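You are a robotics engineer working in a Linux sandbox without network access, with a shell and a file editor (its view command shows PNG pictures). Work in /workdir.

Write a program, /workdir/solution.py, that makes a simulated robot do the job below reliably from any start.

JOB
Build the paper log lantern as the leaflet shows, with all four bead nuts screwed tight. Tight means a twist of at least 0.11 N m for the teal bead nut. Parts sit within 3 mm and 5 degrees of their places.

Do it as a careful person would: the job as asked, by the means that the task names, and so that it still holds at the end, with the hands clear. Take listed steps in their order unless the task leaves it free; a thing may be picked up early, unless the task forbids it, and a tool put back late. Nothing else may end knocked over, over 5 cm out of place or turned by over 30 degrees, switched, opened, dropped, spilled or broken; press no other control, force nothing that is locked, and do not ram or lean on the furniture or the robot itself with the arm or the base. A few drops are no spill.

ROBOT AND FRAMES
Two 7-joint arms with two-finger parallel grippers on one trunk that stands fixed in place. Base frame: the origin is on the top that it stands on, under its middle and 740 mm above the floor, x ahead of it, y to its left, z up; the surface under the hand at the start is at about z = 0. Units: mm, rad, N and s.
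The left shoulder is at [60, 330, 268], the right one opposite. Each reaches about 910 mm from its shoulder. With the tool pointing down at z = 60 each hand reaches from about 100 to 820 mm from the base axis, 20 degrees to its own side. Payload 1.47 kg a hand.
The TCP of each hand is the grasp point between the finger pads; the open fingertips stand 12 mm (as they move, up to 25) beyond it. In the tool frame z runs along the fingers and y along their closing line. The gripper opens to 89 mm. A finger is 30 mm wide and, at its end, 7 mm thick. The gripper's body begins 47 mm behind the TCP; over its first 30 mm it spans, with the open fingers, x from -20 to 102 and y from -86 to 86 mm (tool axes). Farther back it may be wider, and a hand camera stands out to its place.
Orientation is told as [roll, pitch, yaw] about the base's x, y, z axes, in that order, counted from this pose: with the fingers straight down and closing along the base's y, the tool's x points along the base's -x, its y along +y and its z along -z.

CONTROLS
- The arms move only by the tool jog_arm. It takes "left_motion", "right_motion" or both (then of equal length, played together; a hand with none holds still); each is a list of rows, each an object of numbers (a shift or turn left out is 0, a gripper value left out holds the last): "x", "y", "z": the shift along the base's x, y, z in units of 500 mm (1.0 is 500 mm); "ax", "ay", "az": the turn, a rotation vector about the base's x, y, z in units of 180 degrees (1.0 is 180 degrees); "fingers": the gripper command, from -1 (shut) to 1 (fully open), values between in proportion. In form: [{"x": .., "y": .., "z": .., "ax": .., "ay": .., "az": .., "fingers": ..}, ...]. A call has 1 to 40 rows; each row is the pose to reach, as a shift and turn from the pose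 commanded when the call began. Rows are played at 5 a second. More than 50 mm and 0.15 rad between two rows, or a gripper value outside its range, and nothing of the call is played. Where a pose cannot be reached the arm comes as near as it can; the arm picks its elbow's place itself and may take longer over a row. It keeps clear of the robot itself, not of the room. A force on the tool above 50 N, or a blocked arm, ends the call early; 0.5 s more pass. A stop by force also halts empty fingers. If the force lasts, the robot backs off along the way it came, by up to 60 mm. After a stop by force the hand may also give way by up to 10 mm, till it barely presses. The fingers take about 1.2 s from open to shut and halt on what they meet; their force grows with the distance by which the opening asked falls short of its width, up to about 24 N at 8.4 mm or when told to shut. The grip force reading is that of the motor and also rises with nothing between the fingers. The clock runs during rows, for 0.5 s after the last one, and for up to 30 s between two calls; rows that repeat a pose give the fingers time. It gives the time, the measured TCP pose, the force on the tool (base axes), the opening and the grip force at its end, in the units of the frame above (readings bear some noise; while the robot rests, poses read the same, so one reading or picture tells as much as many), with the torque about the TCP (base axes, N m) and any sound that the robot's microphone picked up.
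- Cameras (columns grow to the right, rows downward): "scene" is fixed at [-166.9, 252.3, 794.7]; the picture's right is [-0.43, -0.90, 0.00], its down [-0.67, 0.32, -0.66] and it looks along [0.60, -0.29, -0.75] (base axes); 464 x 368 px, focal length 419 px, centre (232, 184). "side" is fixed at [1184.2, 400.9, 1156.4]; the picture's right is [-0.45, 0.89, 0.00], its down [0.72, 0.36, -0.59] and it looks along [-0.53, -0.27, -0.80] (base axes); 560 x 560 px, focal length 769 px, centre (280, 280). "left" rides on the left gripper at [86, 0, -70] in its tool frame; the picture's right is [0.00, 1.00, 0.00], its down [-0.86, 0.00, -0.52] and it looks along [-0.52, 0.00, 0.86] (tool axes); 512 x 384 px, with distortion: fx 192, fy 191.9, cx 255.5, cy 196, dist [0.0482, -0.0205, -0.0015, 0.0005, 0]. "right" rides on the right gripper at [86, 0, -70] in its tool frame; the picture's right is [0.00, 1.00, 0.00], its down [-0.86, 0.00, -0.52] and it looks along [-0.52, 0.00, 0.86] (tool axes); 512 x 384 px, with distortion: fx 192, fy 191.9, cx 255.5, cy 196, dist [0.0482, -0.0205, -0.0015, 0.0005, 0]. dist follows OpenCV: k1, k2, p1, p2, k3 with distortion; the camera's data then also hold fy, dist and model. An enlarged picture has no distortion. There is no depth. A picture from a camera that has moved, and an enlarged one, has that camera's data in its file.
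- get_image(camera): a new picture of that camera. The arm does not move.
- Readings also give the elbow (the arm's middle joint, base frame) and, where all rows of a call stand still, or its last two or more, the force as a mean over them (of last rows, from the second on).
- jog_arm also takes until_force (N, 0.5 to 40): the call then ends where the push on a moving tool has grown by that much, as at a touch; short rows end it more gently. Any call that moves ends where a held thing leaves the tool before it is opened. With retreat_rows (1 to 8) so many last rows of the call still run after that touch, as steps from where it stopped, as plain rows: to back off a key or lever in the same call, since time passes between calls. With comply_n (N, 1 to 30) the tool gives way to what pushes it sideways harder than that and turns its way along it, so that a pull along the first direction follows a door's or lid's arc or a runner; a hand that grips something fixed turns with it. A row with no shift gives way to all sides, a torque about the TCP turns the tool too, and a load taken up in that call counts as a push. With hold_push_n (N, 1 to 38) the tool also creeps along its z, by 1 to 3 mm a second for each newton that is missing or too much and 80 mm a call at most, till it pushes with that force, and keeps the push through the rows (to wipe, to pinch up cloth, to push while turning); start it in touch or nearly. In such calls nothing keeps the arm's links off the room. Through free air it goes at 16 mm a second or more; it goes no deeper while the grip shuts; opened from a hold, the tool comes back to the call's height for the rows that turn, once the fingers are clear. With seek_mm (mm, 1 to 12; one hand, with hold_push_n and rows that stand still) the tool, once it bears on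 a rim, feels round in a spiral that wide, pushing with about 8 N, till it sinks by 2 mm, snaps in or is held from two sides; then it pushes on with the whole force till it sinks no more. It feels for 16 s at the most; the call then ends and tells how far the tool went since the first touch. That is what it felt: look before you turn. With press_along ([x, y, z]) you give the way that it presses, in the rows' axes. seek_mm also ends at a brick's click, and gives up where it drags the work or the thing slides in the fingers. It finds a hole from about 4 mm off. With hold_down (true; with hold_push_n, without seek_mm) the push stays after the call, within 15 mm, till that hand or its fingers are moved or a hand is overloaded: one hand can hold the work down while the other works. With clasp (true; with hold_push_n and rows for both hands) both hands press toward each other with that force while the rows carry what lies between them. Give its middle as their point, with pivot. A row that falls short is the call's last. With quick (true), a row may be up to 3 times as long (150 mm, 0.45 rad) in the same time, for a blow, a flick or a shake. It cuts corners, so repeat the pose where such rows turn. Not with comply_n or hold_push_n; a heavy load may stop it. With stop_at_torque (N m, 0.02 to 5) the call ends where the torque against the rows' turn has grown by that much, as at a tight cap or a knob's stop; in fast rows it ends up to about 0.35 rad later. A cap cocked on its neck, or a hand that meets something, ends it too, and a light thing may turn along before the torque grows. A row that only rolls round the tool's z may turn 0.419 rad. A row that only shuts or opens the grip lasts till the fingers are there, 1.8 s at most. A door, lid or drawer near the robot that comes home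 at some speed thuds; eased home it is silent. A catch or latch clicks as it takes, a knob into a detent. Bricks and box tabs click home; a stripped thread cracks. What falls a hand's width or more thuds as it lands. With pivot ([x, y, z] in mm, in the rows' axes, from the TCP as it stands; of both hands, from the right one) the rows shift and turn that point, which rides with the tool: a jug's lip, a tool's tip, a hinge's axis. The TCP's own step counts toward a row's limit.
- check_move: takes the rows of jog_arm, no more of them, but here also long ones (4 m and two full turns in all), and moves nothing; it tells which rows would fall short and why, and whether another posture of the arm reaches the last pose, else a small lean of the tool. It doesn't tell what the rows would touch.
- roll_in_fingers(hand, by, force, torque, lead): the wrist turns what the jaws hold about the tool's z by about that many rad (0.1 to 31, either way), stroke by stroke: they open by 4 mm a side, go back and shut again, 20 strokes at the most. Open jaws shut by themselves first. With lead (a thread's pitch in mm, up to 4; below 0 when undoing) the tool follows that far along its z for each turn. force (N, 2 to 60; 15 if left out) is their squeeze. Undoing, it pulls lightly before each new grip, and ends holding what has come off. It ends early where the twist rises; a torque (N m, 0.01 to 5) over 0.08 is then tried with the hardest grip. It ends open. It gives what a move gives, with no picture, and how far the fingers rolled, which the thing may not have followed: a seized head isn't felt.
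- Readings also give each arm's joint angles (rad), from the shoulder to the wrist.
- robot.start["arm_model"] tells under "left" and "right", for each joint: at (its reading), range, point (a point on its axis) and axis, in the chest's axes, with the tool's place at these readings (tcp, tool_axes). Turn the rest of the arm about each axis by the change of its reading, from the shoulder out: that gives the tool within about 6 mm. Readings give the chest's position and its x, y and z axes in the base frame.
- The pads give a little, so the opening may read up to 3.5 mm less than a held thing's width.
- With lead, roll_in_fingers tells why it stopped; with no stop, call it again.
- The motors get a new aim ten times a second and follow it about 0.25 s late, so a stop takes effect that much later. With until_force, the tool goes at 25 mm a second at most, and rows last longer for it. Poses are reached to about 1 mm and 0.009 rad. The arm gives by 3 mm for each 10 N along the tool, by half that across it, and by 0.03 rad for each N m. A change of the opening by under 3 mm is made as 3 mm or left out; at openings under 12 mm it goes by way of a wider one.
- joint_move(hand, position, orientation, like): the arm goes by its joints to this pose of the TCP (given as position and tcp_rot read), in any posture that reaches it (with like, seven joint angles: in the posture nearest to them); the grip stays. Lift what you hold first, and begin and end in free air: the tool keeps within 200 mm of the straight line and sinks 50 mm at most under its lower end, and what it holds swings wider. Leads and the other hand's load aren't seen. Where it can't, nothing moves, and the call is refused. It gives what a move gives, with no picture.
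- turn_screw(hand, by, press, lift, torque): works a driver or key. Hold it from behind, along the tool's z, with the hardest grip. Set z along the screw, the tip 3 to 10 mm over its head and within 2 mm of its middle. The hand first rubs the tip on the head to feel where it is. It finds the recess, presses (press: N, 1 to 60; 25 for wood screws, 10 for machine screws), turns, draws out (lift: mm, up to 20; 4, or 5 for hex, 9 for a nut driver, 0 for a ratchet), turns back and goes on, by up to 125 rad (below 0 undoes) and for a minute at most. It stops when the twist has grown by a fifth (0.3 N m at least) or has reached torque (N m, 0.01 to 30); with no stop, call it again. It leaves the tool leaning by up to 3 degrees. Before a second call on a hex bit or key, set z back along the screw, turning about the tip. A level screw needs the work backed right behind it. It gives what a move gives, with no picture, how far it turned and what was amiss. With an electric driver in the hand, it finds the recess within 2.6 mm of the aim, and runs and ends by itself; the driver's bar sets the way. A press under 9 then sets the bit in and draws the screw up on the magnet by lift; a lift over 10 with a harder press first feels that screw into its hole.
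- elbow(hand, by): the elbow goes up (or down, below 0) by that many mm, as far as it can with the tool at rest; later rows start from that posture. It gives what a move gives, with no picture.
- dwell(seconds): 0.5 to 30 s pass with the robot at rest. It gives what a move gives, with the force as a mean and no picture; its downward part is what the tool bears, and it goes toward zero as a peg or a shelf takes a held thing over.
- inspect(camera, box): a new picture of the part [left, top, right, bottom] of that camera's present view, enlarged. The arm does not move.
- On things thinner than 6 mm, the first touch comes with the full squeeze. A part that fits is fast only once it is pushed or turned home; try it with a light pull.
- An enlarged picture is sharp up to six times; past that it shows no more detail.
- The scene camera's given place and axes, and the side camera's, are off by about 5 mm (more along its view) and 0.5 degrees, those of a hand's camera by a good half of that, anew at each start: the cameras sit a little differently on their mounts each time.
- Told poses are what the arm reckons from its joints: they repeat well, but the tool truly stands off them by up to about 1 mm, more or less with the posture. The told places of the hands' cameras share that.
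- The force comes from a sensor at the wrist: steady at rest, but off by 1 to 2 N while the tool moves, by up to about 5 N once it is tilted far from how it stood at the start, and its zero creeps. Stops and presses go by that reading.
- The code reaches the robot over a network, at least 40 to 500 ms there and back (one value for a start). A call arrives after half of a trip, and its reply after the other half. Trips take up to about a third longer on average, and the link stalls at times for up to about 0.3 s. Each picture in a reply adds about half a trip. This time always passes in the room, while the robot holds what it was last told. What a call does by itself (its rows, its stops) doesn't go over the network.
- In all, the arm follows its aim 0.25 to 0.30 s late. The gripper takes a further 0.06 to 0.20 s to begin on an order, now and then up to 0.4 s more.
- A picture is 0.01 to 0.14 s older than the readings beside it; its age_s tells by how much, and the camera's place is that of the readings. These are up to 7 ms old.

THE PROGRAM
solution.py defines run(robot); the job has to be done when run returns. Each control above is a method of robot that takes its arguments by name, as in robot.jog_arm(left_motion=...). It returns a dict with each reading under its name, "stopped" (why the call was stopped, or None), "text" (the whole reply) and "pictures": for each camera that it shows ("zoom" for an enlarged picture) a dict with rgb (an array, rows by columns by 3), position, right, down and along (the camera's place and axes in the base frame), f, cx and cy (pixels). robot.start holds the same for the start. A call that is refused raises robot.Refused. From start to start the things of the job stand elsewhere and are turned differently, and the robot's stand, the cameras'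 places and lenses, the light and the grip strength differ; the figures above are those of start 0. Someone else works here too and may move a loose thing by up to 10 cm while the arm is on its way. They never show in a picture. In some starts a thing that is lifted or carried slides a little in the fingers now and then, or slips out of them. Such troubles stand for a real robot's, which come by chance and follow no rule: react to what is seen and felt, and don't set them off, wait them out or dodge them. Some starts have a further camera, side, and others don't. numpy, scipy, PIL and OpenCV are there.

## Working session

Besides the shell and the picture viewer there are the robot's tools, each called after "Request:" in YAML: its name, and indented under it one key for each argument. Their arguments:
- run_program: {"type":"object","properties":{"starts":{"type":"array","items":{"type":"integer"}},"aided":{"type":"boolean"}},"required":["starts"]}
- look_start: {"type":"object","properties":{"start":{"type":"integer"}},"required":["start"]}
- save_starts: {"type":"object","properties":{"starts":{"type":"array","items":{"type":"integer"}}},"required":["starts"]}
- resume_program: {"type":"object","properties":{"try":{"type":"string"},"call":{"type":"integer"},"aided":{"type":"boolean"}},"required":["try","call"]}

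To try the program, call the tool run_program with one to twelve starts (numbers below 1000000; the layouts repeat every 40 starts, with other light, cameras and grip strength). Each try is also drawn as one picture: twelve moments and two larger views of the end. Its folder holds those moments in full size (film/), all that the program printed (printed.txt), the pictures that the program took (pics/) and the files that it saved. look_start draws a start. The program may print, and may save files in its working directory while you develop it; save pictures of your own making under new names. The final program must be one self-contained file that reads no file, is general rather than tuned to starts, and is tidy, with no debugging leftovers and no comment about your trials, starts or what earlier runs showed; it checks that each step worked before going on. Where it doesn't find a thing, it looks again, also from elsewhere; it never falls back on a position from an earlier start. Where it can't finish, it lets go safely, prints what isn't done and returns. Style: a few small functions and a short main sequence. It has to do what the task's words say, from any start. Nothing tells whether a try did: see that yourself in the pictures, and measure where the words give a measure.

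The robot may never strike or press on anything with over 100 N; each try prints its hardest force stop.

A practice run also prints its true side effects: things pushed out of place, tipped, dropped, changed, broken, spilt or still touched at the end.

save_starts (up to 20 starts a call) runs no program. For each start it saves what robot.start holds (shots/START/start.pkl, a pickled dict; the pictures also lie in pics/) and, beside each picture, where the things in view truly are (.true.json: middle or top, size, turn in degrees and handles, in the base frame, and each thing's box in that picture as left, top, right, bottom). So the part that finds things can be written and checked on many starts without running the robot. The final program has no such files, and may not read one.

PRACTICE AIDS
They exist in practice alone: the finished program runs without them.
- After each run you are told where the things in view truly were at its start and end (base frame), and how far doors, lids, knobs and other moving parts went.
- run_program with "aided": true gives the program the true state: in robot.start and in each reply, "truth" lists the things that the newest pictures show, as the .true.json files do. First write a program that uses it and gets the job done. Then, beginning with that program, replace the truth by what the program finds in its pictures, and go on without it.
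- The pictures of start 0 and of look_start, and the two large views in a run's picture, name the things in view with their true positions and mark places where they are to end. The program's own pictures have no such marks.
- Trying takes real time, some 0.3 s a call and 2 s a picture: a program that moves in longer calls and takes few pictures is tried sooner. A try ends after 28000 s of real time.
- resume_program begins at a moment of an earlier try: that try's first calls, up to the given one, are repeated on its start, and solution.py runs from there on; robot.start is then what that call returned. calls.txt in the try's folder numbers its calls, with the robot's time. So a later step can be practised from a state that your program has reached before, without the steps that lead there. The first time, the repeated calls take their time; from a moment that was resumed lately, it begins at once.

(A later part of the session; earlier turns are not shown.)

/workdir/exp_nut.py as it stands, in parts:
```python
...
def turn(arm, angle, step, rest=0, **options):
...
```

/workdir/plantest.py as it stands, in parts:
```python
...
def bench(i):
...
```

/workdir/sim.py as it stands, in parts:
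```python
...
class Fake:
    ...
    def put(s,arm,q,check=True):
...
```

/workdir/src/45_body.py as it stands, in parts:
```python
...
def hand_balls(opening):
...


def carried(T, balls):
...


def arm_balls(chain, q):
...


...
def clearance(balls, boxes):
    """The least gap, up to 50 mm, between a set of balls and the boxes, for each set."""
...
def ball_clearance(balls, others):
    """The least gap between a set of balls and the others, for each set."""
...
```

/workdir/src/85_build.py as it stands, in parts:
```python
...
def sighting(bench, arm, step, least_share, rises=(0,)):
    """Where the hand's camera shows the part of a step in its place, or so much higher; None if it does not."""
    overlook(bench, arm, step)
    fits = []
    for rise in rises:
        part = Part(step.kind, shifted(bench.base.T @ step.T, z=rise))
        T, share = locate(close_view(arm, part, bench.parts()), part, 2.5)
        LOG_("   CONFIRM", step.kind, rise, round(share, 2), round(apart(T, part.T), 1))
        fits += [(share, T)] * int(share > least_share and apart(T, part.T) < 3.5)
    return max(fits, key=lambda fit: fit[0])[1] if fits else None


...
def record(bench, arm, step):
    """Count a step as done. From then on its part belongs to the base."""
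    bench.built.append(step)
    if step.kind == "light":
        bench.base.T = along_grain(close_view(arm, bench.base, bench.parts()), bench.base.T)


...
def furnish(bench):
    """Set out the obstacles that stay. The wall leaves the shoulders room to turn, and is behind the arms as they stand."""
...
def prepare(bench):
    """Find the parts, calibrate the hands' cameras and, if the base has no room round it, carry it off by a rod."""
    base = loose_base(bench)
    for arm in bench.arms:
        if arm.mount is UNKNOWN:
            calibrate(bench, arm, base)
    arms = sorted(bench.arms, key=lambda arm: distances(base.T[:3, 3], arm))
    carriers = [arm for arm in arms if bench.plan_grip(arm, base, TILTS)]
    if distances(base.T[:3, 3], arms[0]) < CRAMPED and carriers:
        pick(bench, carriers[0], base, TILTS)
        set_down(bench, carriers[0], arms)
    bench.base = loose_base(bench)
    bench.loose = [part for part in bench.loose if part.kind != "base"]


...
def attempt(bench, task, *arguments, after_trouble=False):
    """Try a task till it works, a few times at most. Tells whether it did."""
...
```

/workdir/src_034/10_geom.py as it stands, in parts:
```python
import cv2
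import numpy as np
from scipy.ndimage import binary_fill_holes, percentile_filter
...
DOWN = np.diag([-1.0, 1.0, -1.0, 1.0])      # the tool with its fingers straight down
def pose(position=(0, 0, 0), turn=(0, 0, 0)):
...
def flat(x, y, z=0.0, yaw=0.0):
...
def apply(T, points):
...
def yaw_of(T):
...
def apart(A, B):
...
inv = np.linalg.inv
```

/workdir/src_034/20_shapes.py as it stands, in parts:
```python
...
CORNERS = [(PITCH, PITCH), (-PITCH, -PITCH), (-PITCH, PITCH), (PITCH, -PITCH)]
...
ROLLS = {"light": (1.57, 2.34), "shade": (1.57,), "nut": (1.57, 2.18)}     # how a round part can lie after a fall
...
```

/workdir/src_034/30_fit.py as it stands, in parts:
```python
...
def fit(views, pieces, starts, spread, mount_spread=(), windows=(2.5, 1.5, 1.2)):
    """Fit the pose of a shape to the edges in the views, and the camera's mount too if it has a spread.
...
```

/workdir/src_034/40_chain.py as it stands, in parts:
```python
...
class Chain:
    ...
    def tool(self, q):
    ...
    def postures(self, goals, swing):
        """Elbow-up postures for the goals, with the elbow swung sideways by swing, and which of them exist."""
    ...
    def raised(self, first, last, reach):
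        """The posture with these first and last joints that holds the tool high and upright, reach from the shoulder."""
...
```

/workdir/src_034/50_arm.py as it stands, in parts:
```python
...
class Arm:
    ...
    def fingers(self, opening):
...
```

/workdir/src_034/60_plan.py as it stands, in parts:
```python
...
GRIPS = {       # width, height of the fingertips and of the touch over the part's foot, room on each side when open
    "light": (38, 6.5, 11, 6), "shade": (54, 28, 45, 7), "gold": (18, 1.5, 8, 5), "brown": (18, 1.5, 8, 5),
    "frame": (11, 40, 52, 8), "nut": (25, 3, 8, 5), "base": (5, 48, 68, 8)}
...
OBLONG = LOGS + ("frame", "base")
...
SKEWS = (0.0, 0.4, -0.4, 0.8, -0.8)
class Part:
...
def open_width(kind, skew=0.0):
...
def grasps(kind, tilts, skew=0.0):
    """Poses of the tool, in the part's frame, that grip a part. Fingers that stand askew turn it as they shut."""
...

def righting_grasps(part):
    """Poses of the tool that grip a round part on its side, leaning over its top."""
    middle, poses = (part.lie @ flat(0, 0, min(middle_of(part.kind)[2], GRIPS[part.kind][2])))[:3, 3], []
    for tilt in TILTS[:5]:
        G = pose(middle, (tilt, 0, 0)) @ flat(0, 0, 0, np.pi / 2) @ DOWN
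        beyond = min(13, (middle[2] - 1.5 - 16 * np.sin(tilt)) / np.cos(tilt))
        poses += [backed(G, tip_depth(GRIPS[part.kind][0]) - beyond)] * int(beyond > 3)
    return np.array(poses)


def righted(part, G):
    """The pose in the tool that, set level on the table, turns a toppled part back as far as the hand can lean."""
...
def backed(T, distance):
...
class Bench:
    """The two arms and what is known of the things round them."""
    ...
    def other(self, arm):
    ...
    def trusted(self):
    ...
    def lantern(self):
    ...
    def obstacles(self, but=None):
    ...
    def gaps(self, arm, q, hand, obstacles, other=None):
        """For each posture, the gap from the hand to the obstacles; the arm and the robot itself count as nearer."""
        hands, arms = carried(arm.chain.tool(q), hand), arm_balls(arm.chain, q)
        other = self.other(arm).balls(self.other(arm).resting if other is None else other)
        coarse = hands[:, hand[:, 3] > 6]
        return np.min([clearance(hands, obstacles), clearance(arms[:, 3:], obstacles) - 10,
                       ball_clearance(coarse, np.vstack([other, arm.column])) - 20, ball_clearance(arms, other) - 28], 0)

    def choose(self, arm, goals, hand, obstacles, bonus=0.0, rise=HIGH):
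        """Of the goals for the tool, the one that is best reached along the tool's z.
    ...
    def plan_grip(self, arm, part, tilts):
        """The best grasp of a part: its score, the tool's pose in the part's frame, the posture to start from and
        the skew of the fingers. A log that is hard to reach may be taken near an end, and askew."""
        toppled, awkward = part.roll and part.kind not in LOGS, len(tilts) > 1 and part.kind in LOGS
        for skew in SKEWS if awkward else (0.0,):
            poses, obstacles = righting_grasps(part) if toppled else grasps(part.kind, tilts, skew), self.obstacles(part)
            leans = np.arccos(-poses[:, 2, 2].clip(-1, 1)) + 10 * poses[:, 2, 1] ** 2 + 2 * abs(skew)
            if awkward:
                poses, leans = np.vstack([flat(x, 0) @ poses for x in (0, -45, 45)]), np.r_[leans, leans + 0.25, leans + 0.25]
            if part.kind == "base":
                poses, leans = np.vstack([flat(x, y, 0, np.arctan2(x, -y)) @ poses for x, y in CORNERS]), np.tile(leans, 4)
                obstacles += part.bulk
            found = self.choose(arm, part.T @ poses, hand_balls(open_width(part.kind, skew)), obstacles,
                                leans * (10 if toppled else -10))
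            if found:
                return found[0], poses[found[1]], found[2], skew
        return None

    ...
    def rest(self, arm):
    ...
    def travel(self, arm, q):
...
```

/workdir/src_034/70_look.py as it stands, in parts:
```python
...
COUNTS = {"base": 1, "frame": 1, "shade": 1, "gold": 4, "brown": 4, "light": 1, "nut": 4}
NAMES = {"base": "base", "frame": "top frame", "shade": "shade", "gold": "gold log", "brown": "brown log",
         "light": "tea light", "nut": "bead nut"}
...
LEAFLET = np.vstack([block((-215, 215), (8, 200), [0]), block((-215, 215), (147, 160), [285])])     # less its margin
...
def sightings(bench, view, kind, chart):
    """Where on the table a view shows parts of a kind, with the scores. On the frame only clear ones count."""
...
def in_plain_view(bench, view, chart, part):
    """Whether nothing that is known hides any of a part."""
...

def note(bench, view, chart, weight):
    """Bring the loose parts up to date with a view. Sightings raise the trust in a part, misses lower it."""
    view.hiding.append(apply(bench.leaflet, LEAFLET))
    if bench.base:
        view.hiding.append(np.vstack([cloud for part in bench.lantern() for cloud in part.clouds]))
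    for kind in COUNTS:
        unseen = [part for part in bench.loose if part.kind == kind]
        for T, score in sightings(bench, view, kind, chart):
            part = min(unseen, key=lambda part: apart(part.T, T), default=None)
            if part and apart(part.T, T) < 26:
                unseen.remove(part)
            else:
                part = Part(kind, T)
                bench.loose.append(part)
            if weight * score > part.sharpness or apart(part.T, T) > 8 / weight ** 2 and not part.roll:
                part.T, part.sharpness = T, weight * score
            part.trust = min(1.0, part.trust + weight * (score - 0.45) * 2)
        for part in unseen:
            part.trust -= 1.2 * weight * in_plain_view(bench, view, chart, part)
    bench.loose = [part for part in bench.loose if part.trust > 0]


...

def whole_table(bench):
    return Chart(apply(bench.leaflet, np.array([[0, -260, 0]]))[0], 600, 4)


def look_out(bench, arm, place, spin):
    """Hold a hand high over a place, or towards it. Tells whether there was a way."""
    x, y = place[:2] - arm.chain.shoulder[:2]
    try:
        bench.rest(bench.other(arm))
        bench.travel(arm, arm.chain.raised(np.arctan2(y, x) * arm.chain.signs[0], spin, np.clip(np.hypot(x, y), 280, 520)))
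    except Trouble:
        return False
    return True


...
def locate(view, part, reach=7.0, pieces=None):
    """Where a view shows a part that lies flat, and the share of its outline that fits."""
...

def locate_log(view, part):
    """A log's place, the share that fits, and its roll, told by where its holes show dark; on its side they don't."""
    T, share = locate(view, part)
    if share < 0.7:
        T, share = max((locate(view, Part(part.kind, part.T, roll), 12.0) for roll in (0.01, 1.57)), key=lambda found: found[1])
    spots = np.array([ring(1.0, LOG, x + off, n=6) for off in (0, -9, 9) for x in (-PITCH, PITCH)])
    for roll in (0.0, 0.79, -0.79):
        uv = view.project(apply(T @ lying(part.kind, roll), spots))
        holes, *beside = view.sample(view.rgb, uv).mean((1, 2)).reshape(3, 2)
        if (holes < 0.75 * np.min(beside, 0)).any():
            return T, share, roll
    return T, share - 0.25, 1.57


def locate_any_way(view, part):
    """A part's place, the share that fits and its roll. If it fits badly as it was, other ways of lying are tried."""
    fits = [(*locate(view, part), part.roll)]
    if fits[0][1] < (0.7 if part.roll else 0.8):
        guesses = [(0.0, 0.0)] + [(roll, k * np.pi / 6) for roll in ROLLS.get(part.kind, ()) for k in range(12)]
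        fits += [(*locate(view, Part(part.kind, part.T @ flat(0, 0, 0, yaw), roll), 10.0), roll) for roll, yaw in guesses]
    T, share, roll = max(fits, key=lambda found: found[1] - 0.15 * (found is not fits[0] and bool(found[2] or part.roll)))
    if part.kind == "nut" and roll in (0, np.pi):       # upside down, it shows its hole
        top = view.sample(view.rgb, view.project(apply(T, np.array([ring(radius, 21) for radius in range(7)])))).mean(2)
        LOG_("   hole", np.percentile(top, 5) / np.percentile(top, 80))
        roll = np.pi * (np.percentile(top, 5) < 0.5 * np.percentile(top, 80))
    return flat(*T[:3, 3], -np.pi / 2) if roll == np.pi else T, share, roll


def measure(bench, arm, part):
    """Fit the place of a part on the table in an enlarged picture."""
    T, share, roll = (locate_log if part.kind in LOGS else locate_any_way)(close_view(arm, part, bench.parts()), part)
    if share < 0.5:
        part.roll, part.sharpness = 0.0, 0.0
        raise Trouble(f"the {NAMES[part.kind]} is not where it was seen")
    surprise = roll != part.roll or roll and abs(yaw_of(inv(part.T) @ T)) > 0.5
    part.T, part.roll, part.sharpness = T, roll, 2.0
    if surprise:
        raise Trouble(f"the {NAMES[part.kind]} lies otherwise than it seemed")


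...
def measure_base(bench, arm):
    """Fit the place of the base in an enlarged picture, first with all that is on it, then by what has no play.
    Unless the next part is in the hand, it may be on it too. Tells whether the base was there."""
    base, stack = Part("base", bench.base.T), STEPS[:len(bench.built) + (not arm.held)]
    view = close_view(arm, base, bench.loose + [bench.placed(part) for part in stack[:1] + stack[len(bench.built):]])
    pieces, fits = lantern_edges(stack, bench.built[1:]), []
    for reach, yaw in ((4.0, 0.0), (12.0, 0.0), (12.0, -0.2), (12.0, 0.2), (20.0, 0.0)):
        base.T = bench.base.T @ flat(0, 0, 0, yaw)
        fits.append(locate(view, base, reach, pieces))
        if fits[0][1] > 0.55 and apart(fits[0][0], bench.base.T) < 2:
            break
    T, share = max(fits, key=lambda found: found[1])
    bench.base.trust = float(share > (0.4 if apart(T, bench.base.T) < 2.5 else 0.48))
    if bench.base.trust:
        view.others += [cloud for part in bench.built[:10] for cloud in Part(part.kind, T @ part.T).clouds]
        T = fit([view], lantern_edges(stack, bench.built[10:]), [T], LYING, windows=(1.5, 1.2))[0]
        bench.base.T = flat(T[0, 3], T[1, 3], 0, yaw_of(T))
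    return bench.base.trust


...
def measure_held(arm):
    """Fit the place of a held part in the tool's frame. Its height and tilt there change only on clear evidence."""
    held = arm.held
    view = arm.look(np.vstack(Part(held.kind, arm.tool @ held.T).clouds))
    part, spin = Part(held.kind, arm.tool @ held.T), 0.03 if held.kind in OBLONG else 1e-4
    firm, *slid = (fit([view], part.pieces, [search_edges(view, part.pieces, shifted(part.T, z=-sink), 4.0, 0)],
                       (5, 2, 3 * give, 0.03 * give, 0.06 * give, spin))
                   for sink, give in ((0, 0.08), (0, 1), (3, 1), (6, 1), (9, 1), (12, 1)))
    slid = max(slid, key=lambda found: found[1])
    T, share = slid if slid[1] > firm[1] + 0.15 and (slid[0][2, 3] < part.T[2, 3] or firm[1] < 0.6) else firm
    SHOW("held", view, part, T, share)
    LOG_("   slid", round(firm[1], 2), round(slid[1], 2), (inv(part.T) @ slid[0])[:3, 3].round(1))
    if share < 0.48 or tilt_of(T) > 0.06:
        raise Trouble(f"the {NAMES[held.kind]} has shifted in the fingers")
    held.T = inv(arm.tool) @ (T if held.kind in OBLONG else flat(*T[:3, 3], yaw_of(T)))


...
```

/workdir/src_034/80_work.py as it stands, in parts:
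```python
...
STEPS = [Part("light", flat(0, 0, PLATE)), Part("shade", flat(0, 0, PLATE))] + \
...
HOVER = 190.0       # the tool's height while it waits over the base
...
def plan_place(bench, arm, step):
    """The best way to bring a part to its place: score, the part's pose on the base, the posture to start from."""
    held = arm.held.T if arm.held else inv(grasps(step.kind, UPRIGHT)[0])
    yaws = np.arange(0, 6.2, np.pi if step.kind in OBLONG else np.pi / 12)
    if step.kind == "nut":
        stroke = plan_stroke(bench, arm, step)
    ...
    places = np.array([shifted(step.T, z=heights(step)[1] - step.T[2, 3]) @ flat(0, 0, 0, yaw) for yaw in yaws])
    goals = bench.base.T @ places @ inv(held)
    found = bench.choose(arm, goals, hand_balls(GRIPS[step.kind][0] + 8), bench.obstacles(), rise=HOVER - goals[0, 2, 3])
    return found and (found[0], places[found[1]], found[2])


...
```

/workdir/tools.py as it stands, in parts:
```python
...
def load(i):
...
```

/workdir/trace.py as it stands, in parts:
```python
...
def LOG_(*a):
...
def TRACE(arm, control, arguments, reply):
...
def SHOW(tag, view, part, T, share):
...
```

```bash
cd /workdir && python - <<'E'
p='src/70_look.py'; s=open(p).read()
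old=s[s.index("def note(bench"):s.index("def whole_table")]
new='''def unbuilt(bench, kind):
    return COUNTS[kind] - sum(part.kind == kind for part in bench.lantern())


def missing(bench):
    """The kinds of which fewer parts are known than there must be."""
    return [kind for kind in COUNTS if sum(part.kind == kind for part in bench.trusted()) < unbuilt(bench, kind)]


def forget(bench):
    """Drop the loose parts that can't be there."""
    bench.loose = [part for part in bench.loose if part.trust > 0 and unbuilt(bench, part.kind)]


def note(bench, view, chart, weight):
    """Bring the loose parts up to date with a view. Sightings raise the trust in a part, misses lower it."""
    view.hiding.append(apply(bench.leaflet, LEAFLET))
    if bench.base:
        view.hiding.append(np.vstack([cloud for part in bench.lantern() for cloud in part.clouds]))
    for kind in [kind for kind in COUNTS if unbuilt(bench, kind)]:
        unseen = [part for part in bench.loose if part.kind == kind]
        for T, score in sightings(bench, view, kind, chart):
            part = min(unseen, key=lambda part: apart(part.T, T), default=None)
            if part and apart(part.T, T) < 26:
                unseen.remove(part)
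            else:
                part = Part(kind, T)
                bench.loose.append(part)
            if weight * score > part.sharpness or apart(part.T, T) > 8 / weight ** 2 and not part.roll:
                part.T, part.sharpness = T, weight * score
            part.trust = min(1.0, part.trust + weight * (score - 0.45) * 2)
        for part in unseen:
            part.trust -= 1.2 * weight * in_plain_view(bench, view, chart, part)
    forget(bench)


'''
s=s.replace(old,new)
s=s.replace('''        part.roll, part.sharpness = 0.0, 0.0
        raise''','''        part.roll, part.sharpness, part.trust = 0.0, 0.0, part.trust - 0.35
        raise''')
open(p,'w').write(s)
p='src/85_build.py'; s=open(p).read()
s=s.replace('''    bench.built.append(step)
''','''    bench.built.append(step)
    forget(bench)
''')
s=s.replace('''    bench.loose = [part for part in bench.loose if part.kind != "base"]
''','''    forget(bench)
''')
open(p,'w').write(s)
E
cat > t39.py <<'E'
from sim import *
s,th=load(33); f=Fake(s); b=f.b=Bench(f); b.leaflet=L[33]; furnish(b)
b.base=Part('base',flat(451,522,0,np.radians(157))); b.built=STEPS[:14]
for a in b.arms: b.readings.update(f.put(a,a.resting)); a.aim=a.tool
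print((inv(b.leaflet)@flat(480,340))[:2,3], np.degrees(yaw_of(b.leaflet)))
for yaw in (165,185,210,270):
    p=Part('nut',flat(480,340,0,np.radians(yaw)),1.57); b.loose=[p]
    P=righting_grasps(p); goals=p.T@P
    for arm in b.arms:
        low,found=arm.chain.postures(goals,0.)
        out=[]
        for g_,l,fo in zip(goals,low,found):
            ways=np.array([backed(g_,k) for k in (0,10,24,45,75,112,150)]); q,ff=arm.chain.postures(ways,0.)
            hands=carried(arm.chain.tool(q),hand_balls(open_width('nut'))); arms=arm_balls(arm.chain,q)
            out.append((bool(fo),round(l[6],1),ff.all(),clearance(hands,b.obstacles(p)).min().round(),clearance(arms[:,3:],b.obstacles(p)).min().round(), b.gaps(arm,q,hand_balls(open_width('nut')),b.obstacles(p)).min().round()))
        print(yaw,arm.name,[tuple(float(x) for x in o) for o in out])
E
python t39.py; python t38.py
```

```text
[-140.00714267 -210.71782079] -135.0
165 left [(1.0, 1.3, 1.0, 4.0, 50.0, 4.0), (1.0, 1.0, 1.0, -3.0, 50.0, -3.0), (1.0, 0.9, 1.0, -8.0, 50.0, -8.0), (1.0, 0.8, 1.0, -11.0, 50.0, -11.0)]
165 right [(0.0, -0.3, 0.0, 11.0, 50.0, 11.0), (0.0, -0.3, 0.0, 13.0, 50.0, 13.0), (0.0, -0.3, 0.0, 12.0, 50.0, 12.0), (0.0, -0.3, 0.0, 11.0, 50.0, 11.0)]
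185 left [(1.0, 1.6, 1.0, -8.0, 50.0, -8.0), (1.0, 1.4, 1.0, -23.0, 50.0, -23.0), (1.0, 1.1, 1.0, -32.0, 50.0, -32.0), (1.0, 0.9, 1.0, -26.0, 50.0, -26.0)]
185 right [(0.0, -0.6, 0.0, 11.0, 50.0, 11.0), (0.0, -0.6, 0.0, 12.0, 50.0, 12.0), (0.0, -0.6, 0.0, 11.0, 50.0, 11.0), (0.0, -0.6, 0.0, 10.0, 50.0, 10.0)]
210 left [(1.0, 2.1, 1.0, 12.0, 50.0, 12.0), (1.0, 1.8, 1.0, 6.0, 50.0, 6.0), (1.0, 1.4, 1.0, -4.0, 50.0, -4.0), (1.0, 1.1, 1.0, -16.0, 50.0, -16.0)]
210 right [(0.0, -1.1, 0.0, 11.0, 50.0, 11.0), (0.0, -1.0, 0.0, 11.0, 50.0, 11.0), (0.0, -1.0, 0.0, 11.0, 50.0, 11.0), (0.0, -1.0, 0.0, 10.0, 50.0, 10.0)]
270 left [(0.0, 3.1, 0.0, 12.0, 50.0, 12.0), (0.0, 3.1, 0.0, 12.0, 50.0, 12.0), (0.0, 3.1, 0.0, 13.0, 50.0, 13.0), (0.0, -3.1, 0.0, 13.0, 50.0, 13.0)]
270 right [(0.0, -2.1, 0.0, 11.0, 50.0, 11.0), (0.0, -2.1, 0.0, 12.0, 50.0, 12.0), (0.0, -2.0, 0.0, 12.0, 50.0, 12.0), (0.0, -1.9, 0.0, 13.0, 50.0, 13.0)]
[-3.05433  3.05433]
0 [(15.6, -1.0, 0.0), (13.8, 2.3, 0.0)]; 15 [(15.6, -0.8, 0.0), None]; 30 [(15.7, -0.7, 0.0), None]; 45 [(15.7, -0.5, 0.0), None]; 60 [(15.7, -0.4, 0.0), None]; 75 [(15.7, -0.2, 0.0), None]; 90 [(15.8, -0.0, 0.0), None]; 105 [(15.8, 0.2, 0.0), None]; 120 [(15.7, 0.3, 0.0), None]; 135 [(15.7, 0.5, 0.0), None]; 150 [(15.7, 0.6, 0.0), None]; 165 [(8.5, 1.3, 0.0), None]; 180 [None, None]; 195 [None, None]; 210 [(11.7, 1.9, 0.0), None]; 225 [(15.5, 1.6, 0.0), None]; 240 [(15.2, 2.1, 0.0), None]; 255 [(13.7, 2.7, 0.0), None]; 270 [None, None]; 285 [(13.7, -2.8, 0.0), (12.4, -2.1, 0.0)]; 300 [(13.8, -2.3, 0.0), (14.2, -2.4, 0.0)]; 315 [(15.4, -1.7, 0.0), (13.1, -2.8, 0.0)]; 330 [(15.5, -1.4, 0.0), None]; 345 [(15.6, -1.1, 0.0), (13.9, 2.7, 0.0)]; 
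```

```bash
cd /workdir && python - <<'E'
p='src/60_plan.py'; s=open(p).read()
s=s.replace('''def righting_grasps(part):''','''def righting_grasps(part, skew):''')
s=s.replace('''        G = pose(middle, (tilt, 0, 0)) @ flat(0, 0, 0, np.pi / 2) @ DOWN
''','''        G = flat(0, 0, 0, skew) @ pose(middle, (tilt, 0, 0)) @ flat(0, 0, 0, np.pi / 2) @ DOWN
''')
s=s.replace('''        the skew of the fingers. A log that is hard to reach may be taken near an end, and askew."""''','''        the skew of the fingers. A log that is hard to reach may be taken near an end; it or a toppled part, askew."""''')
s=s.replace('''        for skew in SKEWS if awkward else (0.0,):
            poses, obstacles = righting_grasps(part) if toppled else grasps(part.kind, tilts, skew), self.obstacles(part)
            leans = np.arccos(-poses[:, 2, 2].clip(-1, 1)) + 10 * poses[:, 2, 1] ** 2 + 2 * abs(skew)
''','''        for skew in SKEWS[:5 if awkward else 3 if toppled else 1]:
            poses = righting_grasps(part, skew) if toppled else grasps(part.kind, tilts, skew)
            leans = np.arccos(-poses[:, 2, 2].clip(-1, 1)) * (-1 if toppled else 1) + 10 * poses[:, 2, 1] ** 2 + 2 * abs(skew)
            obstacles = self.obstacles(part)
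''')
s=s.replace('''            found = self.choose(arm, part.T @ poses, hand_balls(open_width(part.kind, skew)), obstacles,
                                leans * (10 if toppled else -10))
''','''            found = self.choose(arm, part.T @ poses, hand_balls(open_width(part.kind, skew)), obstacles, -10 * leans)
''')
open(p,'w').write(s)
E
python t38.py
```

```text
[-3.05433  3.05433]
0 [(15.6, -1.0, 0.0), (13.8, 2.3, 0.0)]; 15 [(15.6, -0.8, 0.0), (6.6, 2.5, -0.4)]; 30 [(15.7, -0.7, 0.0), (5.1, 2.2, -0.4)]; 45 [(15.7, -0.5, 0.0), None]; 60 [(15.7, -0.4, 0.0), None]; 75 [(15.7, -0.2, 0.0), None]; 90 [(15.8, -0.0, 0.0), None]; 105 [(15.8, 0.2, 0.0), None]; 120 [(15.7, 0.3, 0.0), None]; 135 [(15.7, 0.5, 0.0), None]; 150 [(15.7, 0.6, 0.0), None]; 165 [(8.5, 1.3, 0.0), None]; 180 [(2.6, 2.0, 0.4), None]; 195 [(5.5, 1.8, 0.4), None]; 210 [(11.7, 1.9, 0.0), None]; 225 [(15.5, 1.6, 0.0), None]; 240 [(15.2, 2.1, 0.0), None]; 255 [(13.7, 2.7, 0.0), None]; 270 [(5.9, -2.5, 0.4), (5.7, -2.3, 0.4)]; 285 [(13.7, -2.8, 0.0), (12.4, -2.1, 0.0)]; 300 [(13.8, -2.3, 0.0), (14.2, -2.4, 0.0)]; 315 [(15.4, -1.7, 0.0), (13.1, -2.8, 0.0)]; 330 [(15.5, -1.4, 0.0), (6.5, 2.5, 0.4)]; 345 [(15.6, -1.1, 0.0), (13.9, 2.7, 0.0)]; 
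```

```bash
cd /workdir && timeout 570 python t29.py '[76,79]+list(range(160,176))' | cut -c1-260
```

```text
76 leaf 7.0 [5. 9.] 3 ph [('gold', 0.2, [-350.0, -296.0])] trusted 15 OK rrrrrrllllllllrrr [] [] 43s
79 leaf 7.0 [-9. -1.] -1 ph [] trusted 14 OK rrrrrllrrrrrrllllrr [] [] 60s
160 leaf 7.3 [1. 2.] 1 ph [] trusted 16 OK rrrrrrlllllllllr [] [] 40s
161 leaf 7.0 [ 4. 10.] 1 ph [('light', 0.3, [541.0, 108.0])] trusted 11 OK lllllllllllllllll ['brown'] [] 45s
162 leaf 8.8 [-1. -0.] 1 ph [] trusted 13 OK lrrrrrrlrlrrrrrrrr [] [] 57s
163 leaf 7.0 [-1.  2.] 2 ph [] trusted 15 OK llllllrrrrrrrrll [] [] 45s
164 leaf 7.9 [-4. -1.] -1 ph [('light', 0.2, [-236.0, -617.0])] trusted 14 OK rrllrrrllllllllllr [] [] 53s
165 leaf 7.6 [2. 3.] 1 ph [('shade', 0.5, [219.0, -95.0]), ('brown', 0.4, [295.0, -184.0]), ('brown', 0.2, [314.0, -205.0])] trusted 10 OK llllllllrrrrrllll [] [] 60s
166 leaf 9.5 [2. 3.] 0 ph [] trusted 15 OK rrlllllllrrrrrrll [] [] 53s
167 leaf 5.2 [-2.  2.] -1 ph [] trusted 11 OK lllllrlllrlrlllllll [] [] 85s
168 leaf 8.7 [-1.  9.] -1 ph [('brown', 0.3, [40.0, -243.0]), ('brown', 0.2, [-11.0, -300.0]), ('nut', 0.2, [580.0, 117.0]), ('brown', 0.2, [265.0, -298.0])] trusted 16 OK lrrrrlllllrrrrrrr [] [] 57s
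169 leaf 6.8 [-15. -14.] -3 ph [] trusted 14 OK lllllrllrlllllll [] [] 43s
170 leaf 8.2 [-1. 13.] 1 ph [] trusted 15 OK rlllllrrlllrrrrrl [] [] 33s
171 leaf 8.4 [1. 4.] -1 ph [] trusted 14 OK lllllrrrrllrrrrlllrl [] [] 69s
172 leaf 7.7 [ 3. -3.] 2 ph [] trusted 16 OK lrrrrrlllllllll [] [] 31s
173 leaf 8.9 [ 4. -2.] -0 ph [('brown', 0.2, [232.0, -68.0])] trusted 15 OK rllllllrrllrrrrr [] [] 41s
174 leaf 8.0 [-6.  3.] -1 ph [] trusted 14 OK llllllllrrrrrlllllrl [] [] 63s
175 leaf 8.3 [ 7. -5.] 1 ph [] trusted 16 OK rrrrlllllrrrllllrrr [] [] 55s
```

```bash
cd /workdir && cat > final.sh <<'E'
#!/bin/bash
# final build: the sources without the tracing calls
cd /workdir; cat src/*.py | grep -v -E '^\s*(LOG_|TRACE|SHOW)\(' > final.py; python -m py_compile final.py
E
chmod +x final.sh; ./final.sh; wc -l final.py; awk 'length>120{print FILENAME": "FNR": "$0}' src/*.py | grep -v -E 'LOG_|TRACE|SHOW'; python -m pyflakes final.py 2>&1 | head
```

```text
1576 final.py
src/40_chain.py: 63:         """The posture with these first and last joints that holds the tool high and upright, reach from the shoulder."""
src/60_plan.py: 128:                        ball_clearance(coarse, np.vstack([other, arm.column])) - 20, ball_clearance(arms, other) - 28], 0)
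src/60_plan.py: 157:             leans = np.arccos(-poses[:, 2, 2].clip(-1, 1)) * (-1 if toppled else 1) + 10 * poses[:, 2, 1] ** 2 + 2 * abs(skew)
src/60_plan.py: 160:                 poses, leans = np.vstack([flat(x, 0) @ poses for x in (0, -45, 45)]), np.r_[leans, leans + 0.25, leans + 0.25]
src/60_plan.py: 162:                 poses, leans = np.vstack([flat(x, y, 0, np.arctan2(x, -y)) @ poses for x, y in CORNERS]), np.tile(leans, 4)
src/70_look.py: 97:         bench.travel(arm, arm.chain.raised(np.arctan2(y, x) * arm.chain.signs[0], spin, np.clip(np.hypot(x, y), 280, 520)))
src/70_look.py: 147:         T, share = max((locate(view, Part(part.kind, part.T, roll), 12.0) for roll in (0.01, 1.57)), key=lambda found: found[1])
src/70_look.py: 162:         fits += [(*locate(view, Part(part.kind, part.T @ flat(0, 0, 0, yaw), roll), 10.0), roll) for roll, yaw in guesses]
src/70_look.py: 163:     T, share, roll = max(fits, key=lambda found: found[1] - 0.15 * (found is not fits[0] and bool(found[2] or part.roll)))
src/80_work.py: 50:     arm.held = Part(part.kind, righted(part, G) if part.roll else inv(G) @ flat(0, 0, 0, yaw_of(G) * (part.kind not in OBLONG)))
src/80_work.py: 75:     """A place for the held part, from which one of the takers can lift it with an upright hand; and a posture over it."""
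src/80_work.py: 128:     found = bench.choose(arm, goals, hand_balls(GRIPS[step.kind][0] + 8), bench.obstacles(), rise=HOVER - goals[0, 2, 3])
src/85_build.py: 184:     """Set out the obstacles that stay. The wall leaves the shoulders room to turn, and is behind the arms as they stand."""
src/85_build.py: 256:     done = attempt(bench, find_room) and attempt(bench, prepare) and all(attempt(bench, add_part, step) for step in STEPS)
python3.13: No module named pyflakes
```

```bash
cd /workdir && timeout 575 python t29.py 'list(range(176,194))' | cut -c1-260
```

```text
176 leaf 6.6 [-12.  -6.] -2 ph [] trusted 16 OK llrrlllllllrrrrll [] [] 48s
177 leaf 7.2 [-7.  7.] 1 ph [] trusted 15 OK lllllllrrrrlllllll [] [] 63s
178 leaf 8.1 [-4. -3.] -2 ph [] trusted 15 OK lllllrlllllrlllllrl [] [] 114s
179 leaf 3.3 [-4. 10.] 1 ph [('frame', 0.3, [34.0, -80.0]), ('shade', 0.4, [158.0, -62.0]), ('brown', 0.4, [313.0, -203.0])] trusted 13 OK rlllllrlllrrrrlll [] [] 65s
180 leaf 7.2 [-5.  5.] -2 ph [('brown', 0.2, [329.0, -168.0])] trusted 15 OK rrrrrrrrrlllllllrrr [] [] 70s
181 leaf 9.0 [ 0. -0.] 1 ph [] trusted 15 OK llllllllrlllllllrl [] [] 82s
182 leaf 8.6 [-11.  -1.] 1 ph [] trusted 14 OK rrrrrrllllrrrrrlll [] [] 66s
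183 leaf 7.3 [ 5. -0.] -2 ph [] trusted 13 OK llllllllllrrlllll [] [] 55s
184 leaf 7.5 [-9. -0.] -1 ph [] trusted 15 OK rllllllllrrrllllllll [] [] 67s
185 leaf 7.3 [1. 0.] -0 ph [] trusted 14 OK rrrlllllrrrllllllll [] [] 65s
186 leaf 7.1 [2. 0.] -0 ph [] trusted 16 OK llllllrllllllllll [] [] 59s
187 leaf 8.4 [-0.  3.] -2 ph [] trusted 15 OK rllrrrrrllllllllr [] [] 52s
188 leaf 6.5 [-12.   3.] -4 ph [] trusted 14 OK rrrrrrrlllrrrlllll [] [] 67s
189 leaf 6.5 [-4. -9.] -2 ph [] trusted 16 OK lllrrrrrrrrlllllr [] [] 56s
190 leaf 7.7 [-19.   1.] -3 ph [] trusted 11 OK rrllrrrrrrrrrrrrlll [] [] 60s
191 leaf 6.6 [-2.  6.] -0 ph [] trusted 13 OK lrrrllrrrrlllllrll [] [] 68s
```

```bash
cd /workdir && python - <<'E'
def sub(p,*pairs):
    s=open(p).read()
    for a,b in pairs:
        assert s.count(a)==1,(p,a,s.count(a))
        s=s.replace(a,b)
    open(p,'w').write(s)
sub('src/10_geom.py',('import cv2\n','''"""Builds the paper log lantern: tea light, shade, eight logs and the top frame on the base, and four nuts on its rods.

Parts are spotted by colour and size, then measured by fitting their edges in enlarged pictures from the hand that takes
them. The base and the held part are measured in the same camera before each one is lowered by touch. Every step is
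checked; after a trouble the hands are freed and the step begins anew.
"""
import cv2
'''))
sub('src/40_chain.py',('''"""The posture with these first and last joints that holds the tool high and upright, reach from the shoulder."""''',
 '''"""The posture with these first and last joints that holds the tool high and upright, reach mm out."""'''))
sub('src/60_plan.py',('''        return np.min([clearance(hands, obstacles), clearance(arms[:, 3:], obstacles) - 10,
                       ball_clearance(coarse, np.vstack([other, arm.column])) - 20, ball_clearance(arms, other) - 28], 0)''',
'''        return np.min([clearance(hands, obstacles), ball_clearance(coarse, np.vstack([other, arm.column])) - 20,
                       clearance(arms[:, 3:], obstacles) - 10, ball_clearance(arms, other) - 28], 0)'''),
('''            leans = np.arccos(-poses[:, 2, 2].clip(-1, 1)) * (-1 if toppled else 1) + 10 * poses[:, 2, 1] ** 2 + 2 * abs(skew)
            obstacles = self.obstacles(part)
            if awkward:
                poses, leans = np.vstack([flat(x, 0) @ poses for x in (0, -45, 45)]), np.r_[leans, leans + 0.25, leans + 0.25]
            if part.kind == "base":
                poses, leans = np.vstack([flat(x, y, 0, np.arctan2(x, -y)) @ poses for x, y in CORNERS]), np.tile(leans, 4)
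                obstacles += part.bulk
            found = self.choose(arm, part.T @ poses, hand_balls(open_width(part.kind, skew)), obstacles, -10 * leans)
''','''            leans, obstacles = np.arccos(-poses[:, 2, 2].clip(-1, 1)), self.obstacles(part)
            costs = (-leans if toppled else leans) + 10 * poses[:, 2, 1] ** 2 + 2 * abs(skew)
            if awkward:
                poses = np.vstack([flat(x, 0) @ poses for x in (0, -45, 45)])
                costs = np.r_[costs, costs + 0.25, costs + 0.25]
            if part.kind == "base":
                poses = np.vstack([flat(x, y, 0, np.arctan2(x, -y)) @ poses for x, y in CORNERS])
                costs, obstacles = np.tile(costs, 4), obstacles + part.bulk
            found = self.choose(arm, part.T @ poses, hand_balls(open_width(part.kind, skew)), obstacles, -10 * costs)
'''))
sub('src/70_look.py',('''    x, y = place[:2] - arm.chain.shoulder[:2]
    try:
        bench.rest(bench.other(arm))
        bench.travel(arm, arm.chain.raised(np.arctan2(y, x) * arm.chain.signs[0], spin, np.clip(np.hypot(x, y), 280, 520)))
''','''    x, y = place[:2] - arm.chain.shoulder[:2]
    q = arm.chain.raised(np.arctan2(y, x) * arm.chain.signs[0], spin, np.clip(np.hypot(x, y), 280, 520))
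    try:
        bench.rest(bench.other(arm))
        bench.travel(arm, q)
'''),
('''        T, share = max((locate(view, Part(part.kind, part.T, roll), 12.0) for roll in (0.01, 1.57)), key=lambda found: found[1])
''','''        T, share = best_fit(locate(view, Part(part.kind, part.T, roll), 12.0) for roll in (0.01, 1.57))
'''),
('''def locate_log(view, part):''','''def best_fit(fits):
    return max(fits, key=lambda found: found[1])


def locate_log(view, part):'''),
('''    fits = [(*locate(view, part), part.roll)]
    if fits[0][1] < (0.7 if part.roll else 0.8):
        guesses = [(0.0, 0.0)] + [(roll, k * np.pi / 6) for roll in ROLLS.get(part.kind, ()) for k in range(12)]
        fits += [(*locate(view, Part(part.kind, part.T @ flat(0, 0, 0, yaw), roll), 10.0), roll) for roll, yaw in guesses]
    T, share, roll = max(fits, key=lambda found: found[1] - 0.15 * (found is not fits[0] and bool(found[2] or part.roll)))
''','''    T, share = locate(view, part)
    fits = [((T, share, part.roll), share)]
    if share < (0.7 if part.roll else 0.8):
        for roll, yaw in [(0.0, 0.0)] + [(r, k * np.pi / 6) for r in ROLLS.get(part.kind, ()) for k in range(12)]:
            T, share = locate(view, Part(part.kind, part.T @ flat(0, 0, 0, yaw), roll), 10.0)
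            fits.append(((T, share, roll), share - 0.15 * bool(roll or part.roll)))
    T, share, roll = best_fit(fits)[0]
'''),
('''    T, share = max(fits, key=lambda found: found[1])
    bench.base.trust''','''    T, share = best_fit(fits)
    bench.base.trust'''),
('''    slid = max(slid, key=lambda found: found[1])
''','''    slid = best_fit(slid)
'''))
sub('src/80_work.py',('''    arm.held = Part(part.kind, righted(part, G) if part.roll else inv(G) @ flat(0, 0, 0, yaw_of(G) * (part.kind not in OBLONG)))
''','''    spin = 0.0 if part.kind in OBLONG else yaw_of(G)
    arm.held = Part(part.kind, righted(part, G) if part.roll else inv(G) @ flat(0, 0, 0, spin))
'''),
('''"""A place for the held part, from which one of the takers can lift it with an upright hand; and a posture over it."""''',
'''"""A place for the held part, from which one of the takers can lift it upright; and a posture over it."""'''),
('''    goals = bench.base.T @ places @ inv(held)
    found = bench.choose(arm, goals, hand_balls(GRIPS[step.kind][0] + 8), bench.obstacles(), rise=HOVER - goals[0, 2, 3])
''','''    goals, hand = bench.base.T @ places @ inv(held), hand_balls(GRIPS[step.kind][0] + 8)
    found = bench.choose(arm, goals, hand, bench.obstacles(), rise=HOVER - goals[0, 2, 3])
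'''))
sub('src/85_build.py',('''    """Set out the obstacles that stay. The wall leaves the shoulders room to turn, and is behind the arms as they stand."""
    balls = carried(inv(bench.leaflet), np.vstack([np.vstack([arm.balls(arm.q), np.r_[arm.chain.shoulder, 118]])
                                                   for arm in bench.arms]))
''','''    """Set out the obstacles that stay. The wall is behind the arms, and leaves the shoulders room to turn."""
    balls = [arm.balls(arm.q) for arm in bench.arms] + [np.r_[arm.chain.shoulder, 118] for arm in bench.arms]
    balls = carried(inv(bench.leaflet), np.vstack(balls))
'''),
('''        fits += [(share, T)] * int(share > least_share and apart(T, part.T) < 3.5)
    return max(fits, key=lambda fit: fit[0])[1] if fits else None
''','''        if share > least_share and apart(T, part.T) < 3.5:
            fits.append((T, share))
    return best_fit(fits)[0] if fits else None
'''),
('''    done = attempt(bench, find_room) and attempt(bench, prepare) and all(attempt(bench, add_part, step) for step in STEPS)
    attempt(bench, withdraw, after_trouble=not done)
    print("the lantern is built" if done else "not done: " + ", ".join(NAMES[s.kind] for s in STEPS[len(bench.built):]))
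''','''    ready = attempt(bench, find_room) and attempt(bench, prepare)
    done = ready and all(attempt(bench, add_part, step) for step in STEPS)
    attempt(bench, withdraw, after_trouble=not done)
    left = [NAMES[step.kind] for step in STEPS[len(bench.built):]]
    print("the lantern is built" if done else "not done: " + ", ".join(left))
'''))
E
./final.sh; awk 'length>120{print FILENAME": "FNR": "$0}' final.py; ./build.sh; timeout 200 python sim.py '[3,8]'; python t38.py | cut -c1-400
```

```text
3 OK llllllrrrrrrrrll base [450.  28.] False [] 342 22 []
8 OK lrrrrlllllrrrrrrr base [ 272. -150.] False [] 359 28 []
[-3.05433  3.05433]
0 [(15.6, -1.0, 0.0), (13.8, 2.3, 0.0)]; 15 [(15.6, -0.8, 0.0), (6.6, 2.5, -0.4)]; 30 [(15.7, -0.7, 0.0), (5.1, 2.2, -0.4)]; 45 [(15.7, -0.5, 0.0), None]; 60 [(15.7, -0.4, 0.0), None]; 75 [(15.7, -0.2, 0.0), None]; 90 [(15.8, -0.0, 0.0), None]; 105 [(15.8, 0.2, 0.0), None]; 120 [(15.7, 0.3, 0.0), None]; 135 [(15.7, 0.5, 0.0), None]; 150 [(15.7, 0.6, 0.0), None]; 165 [(8.5, 1.3, 0.0), None]; 180 [(
```

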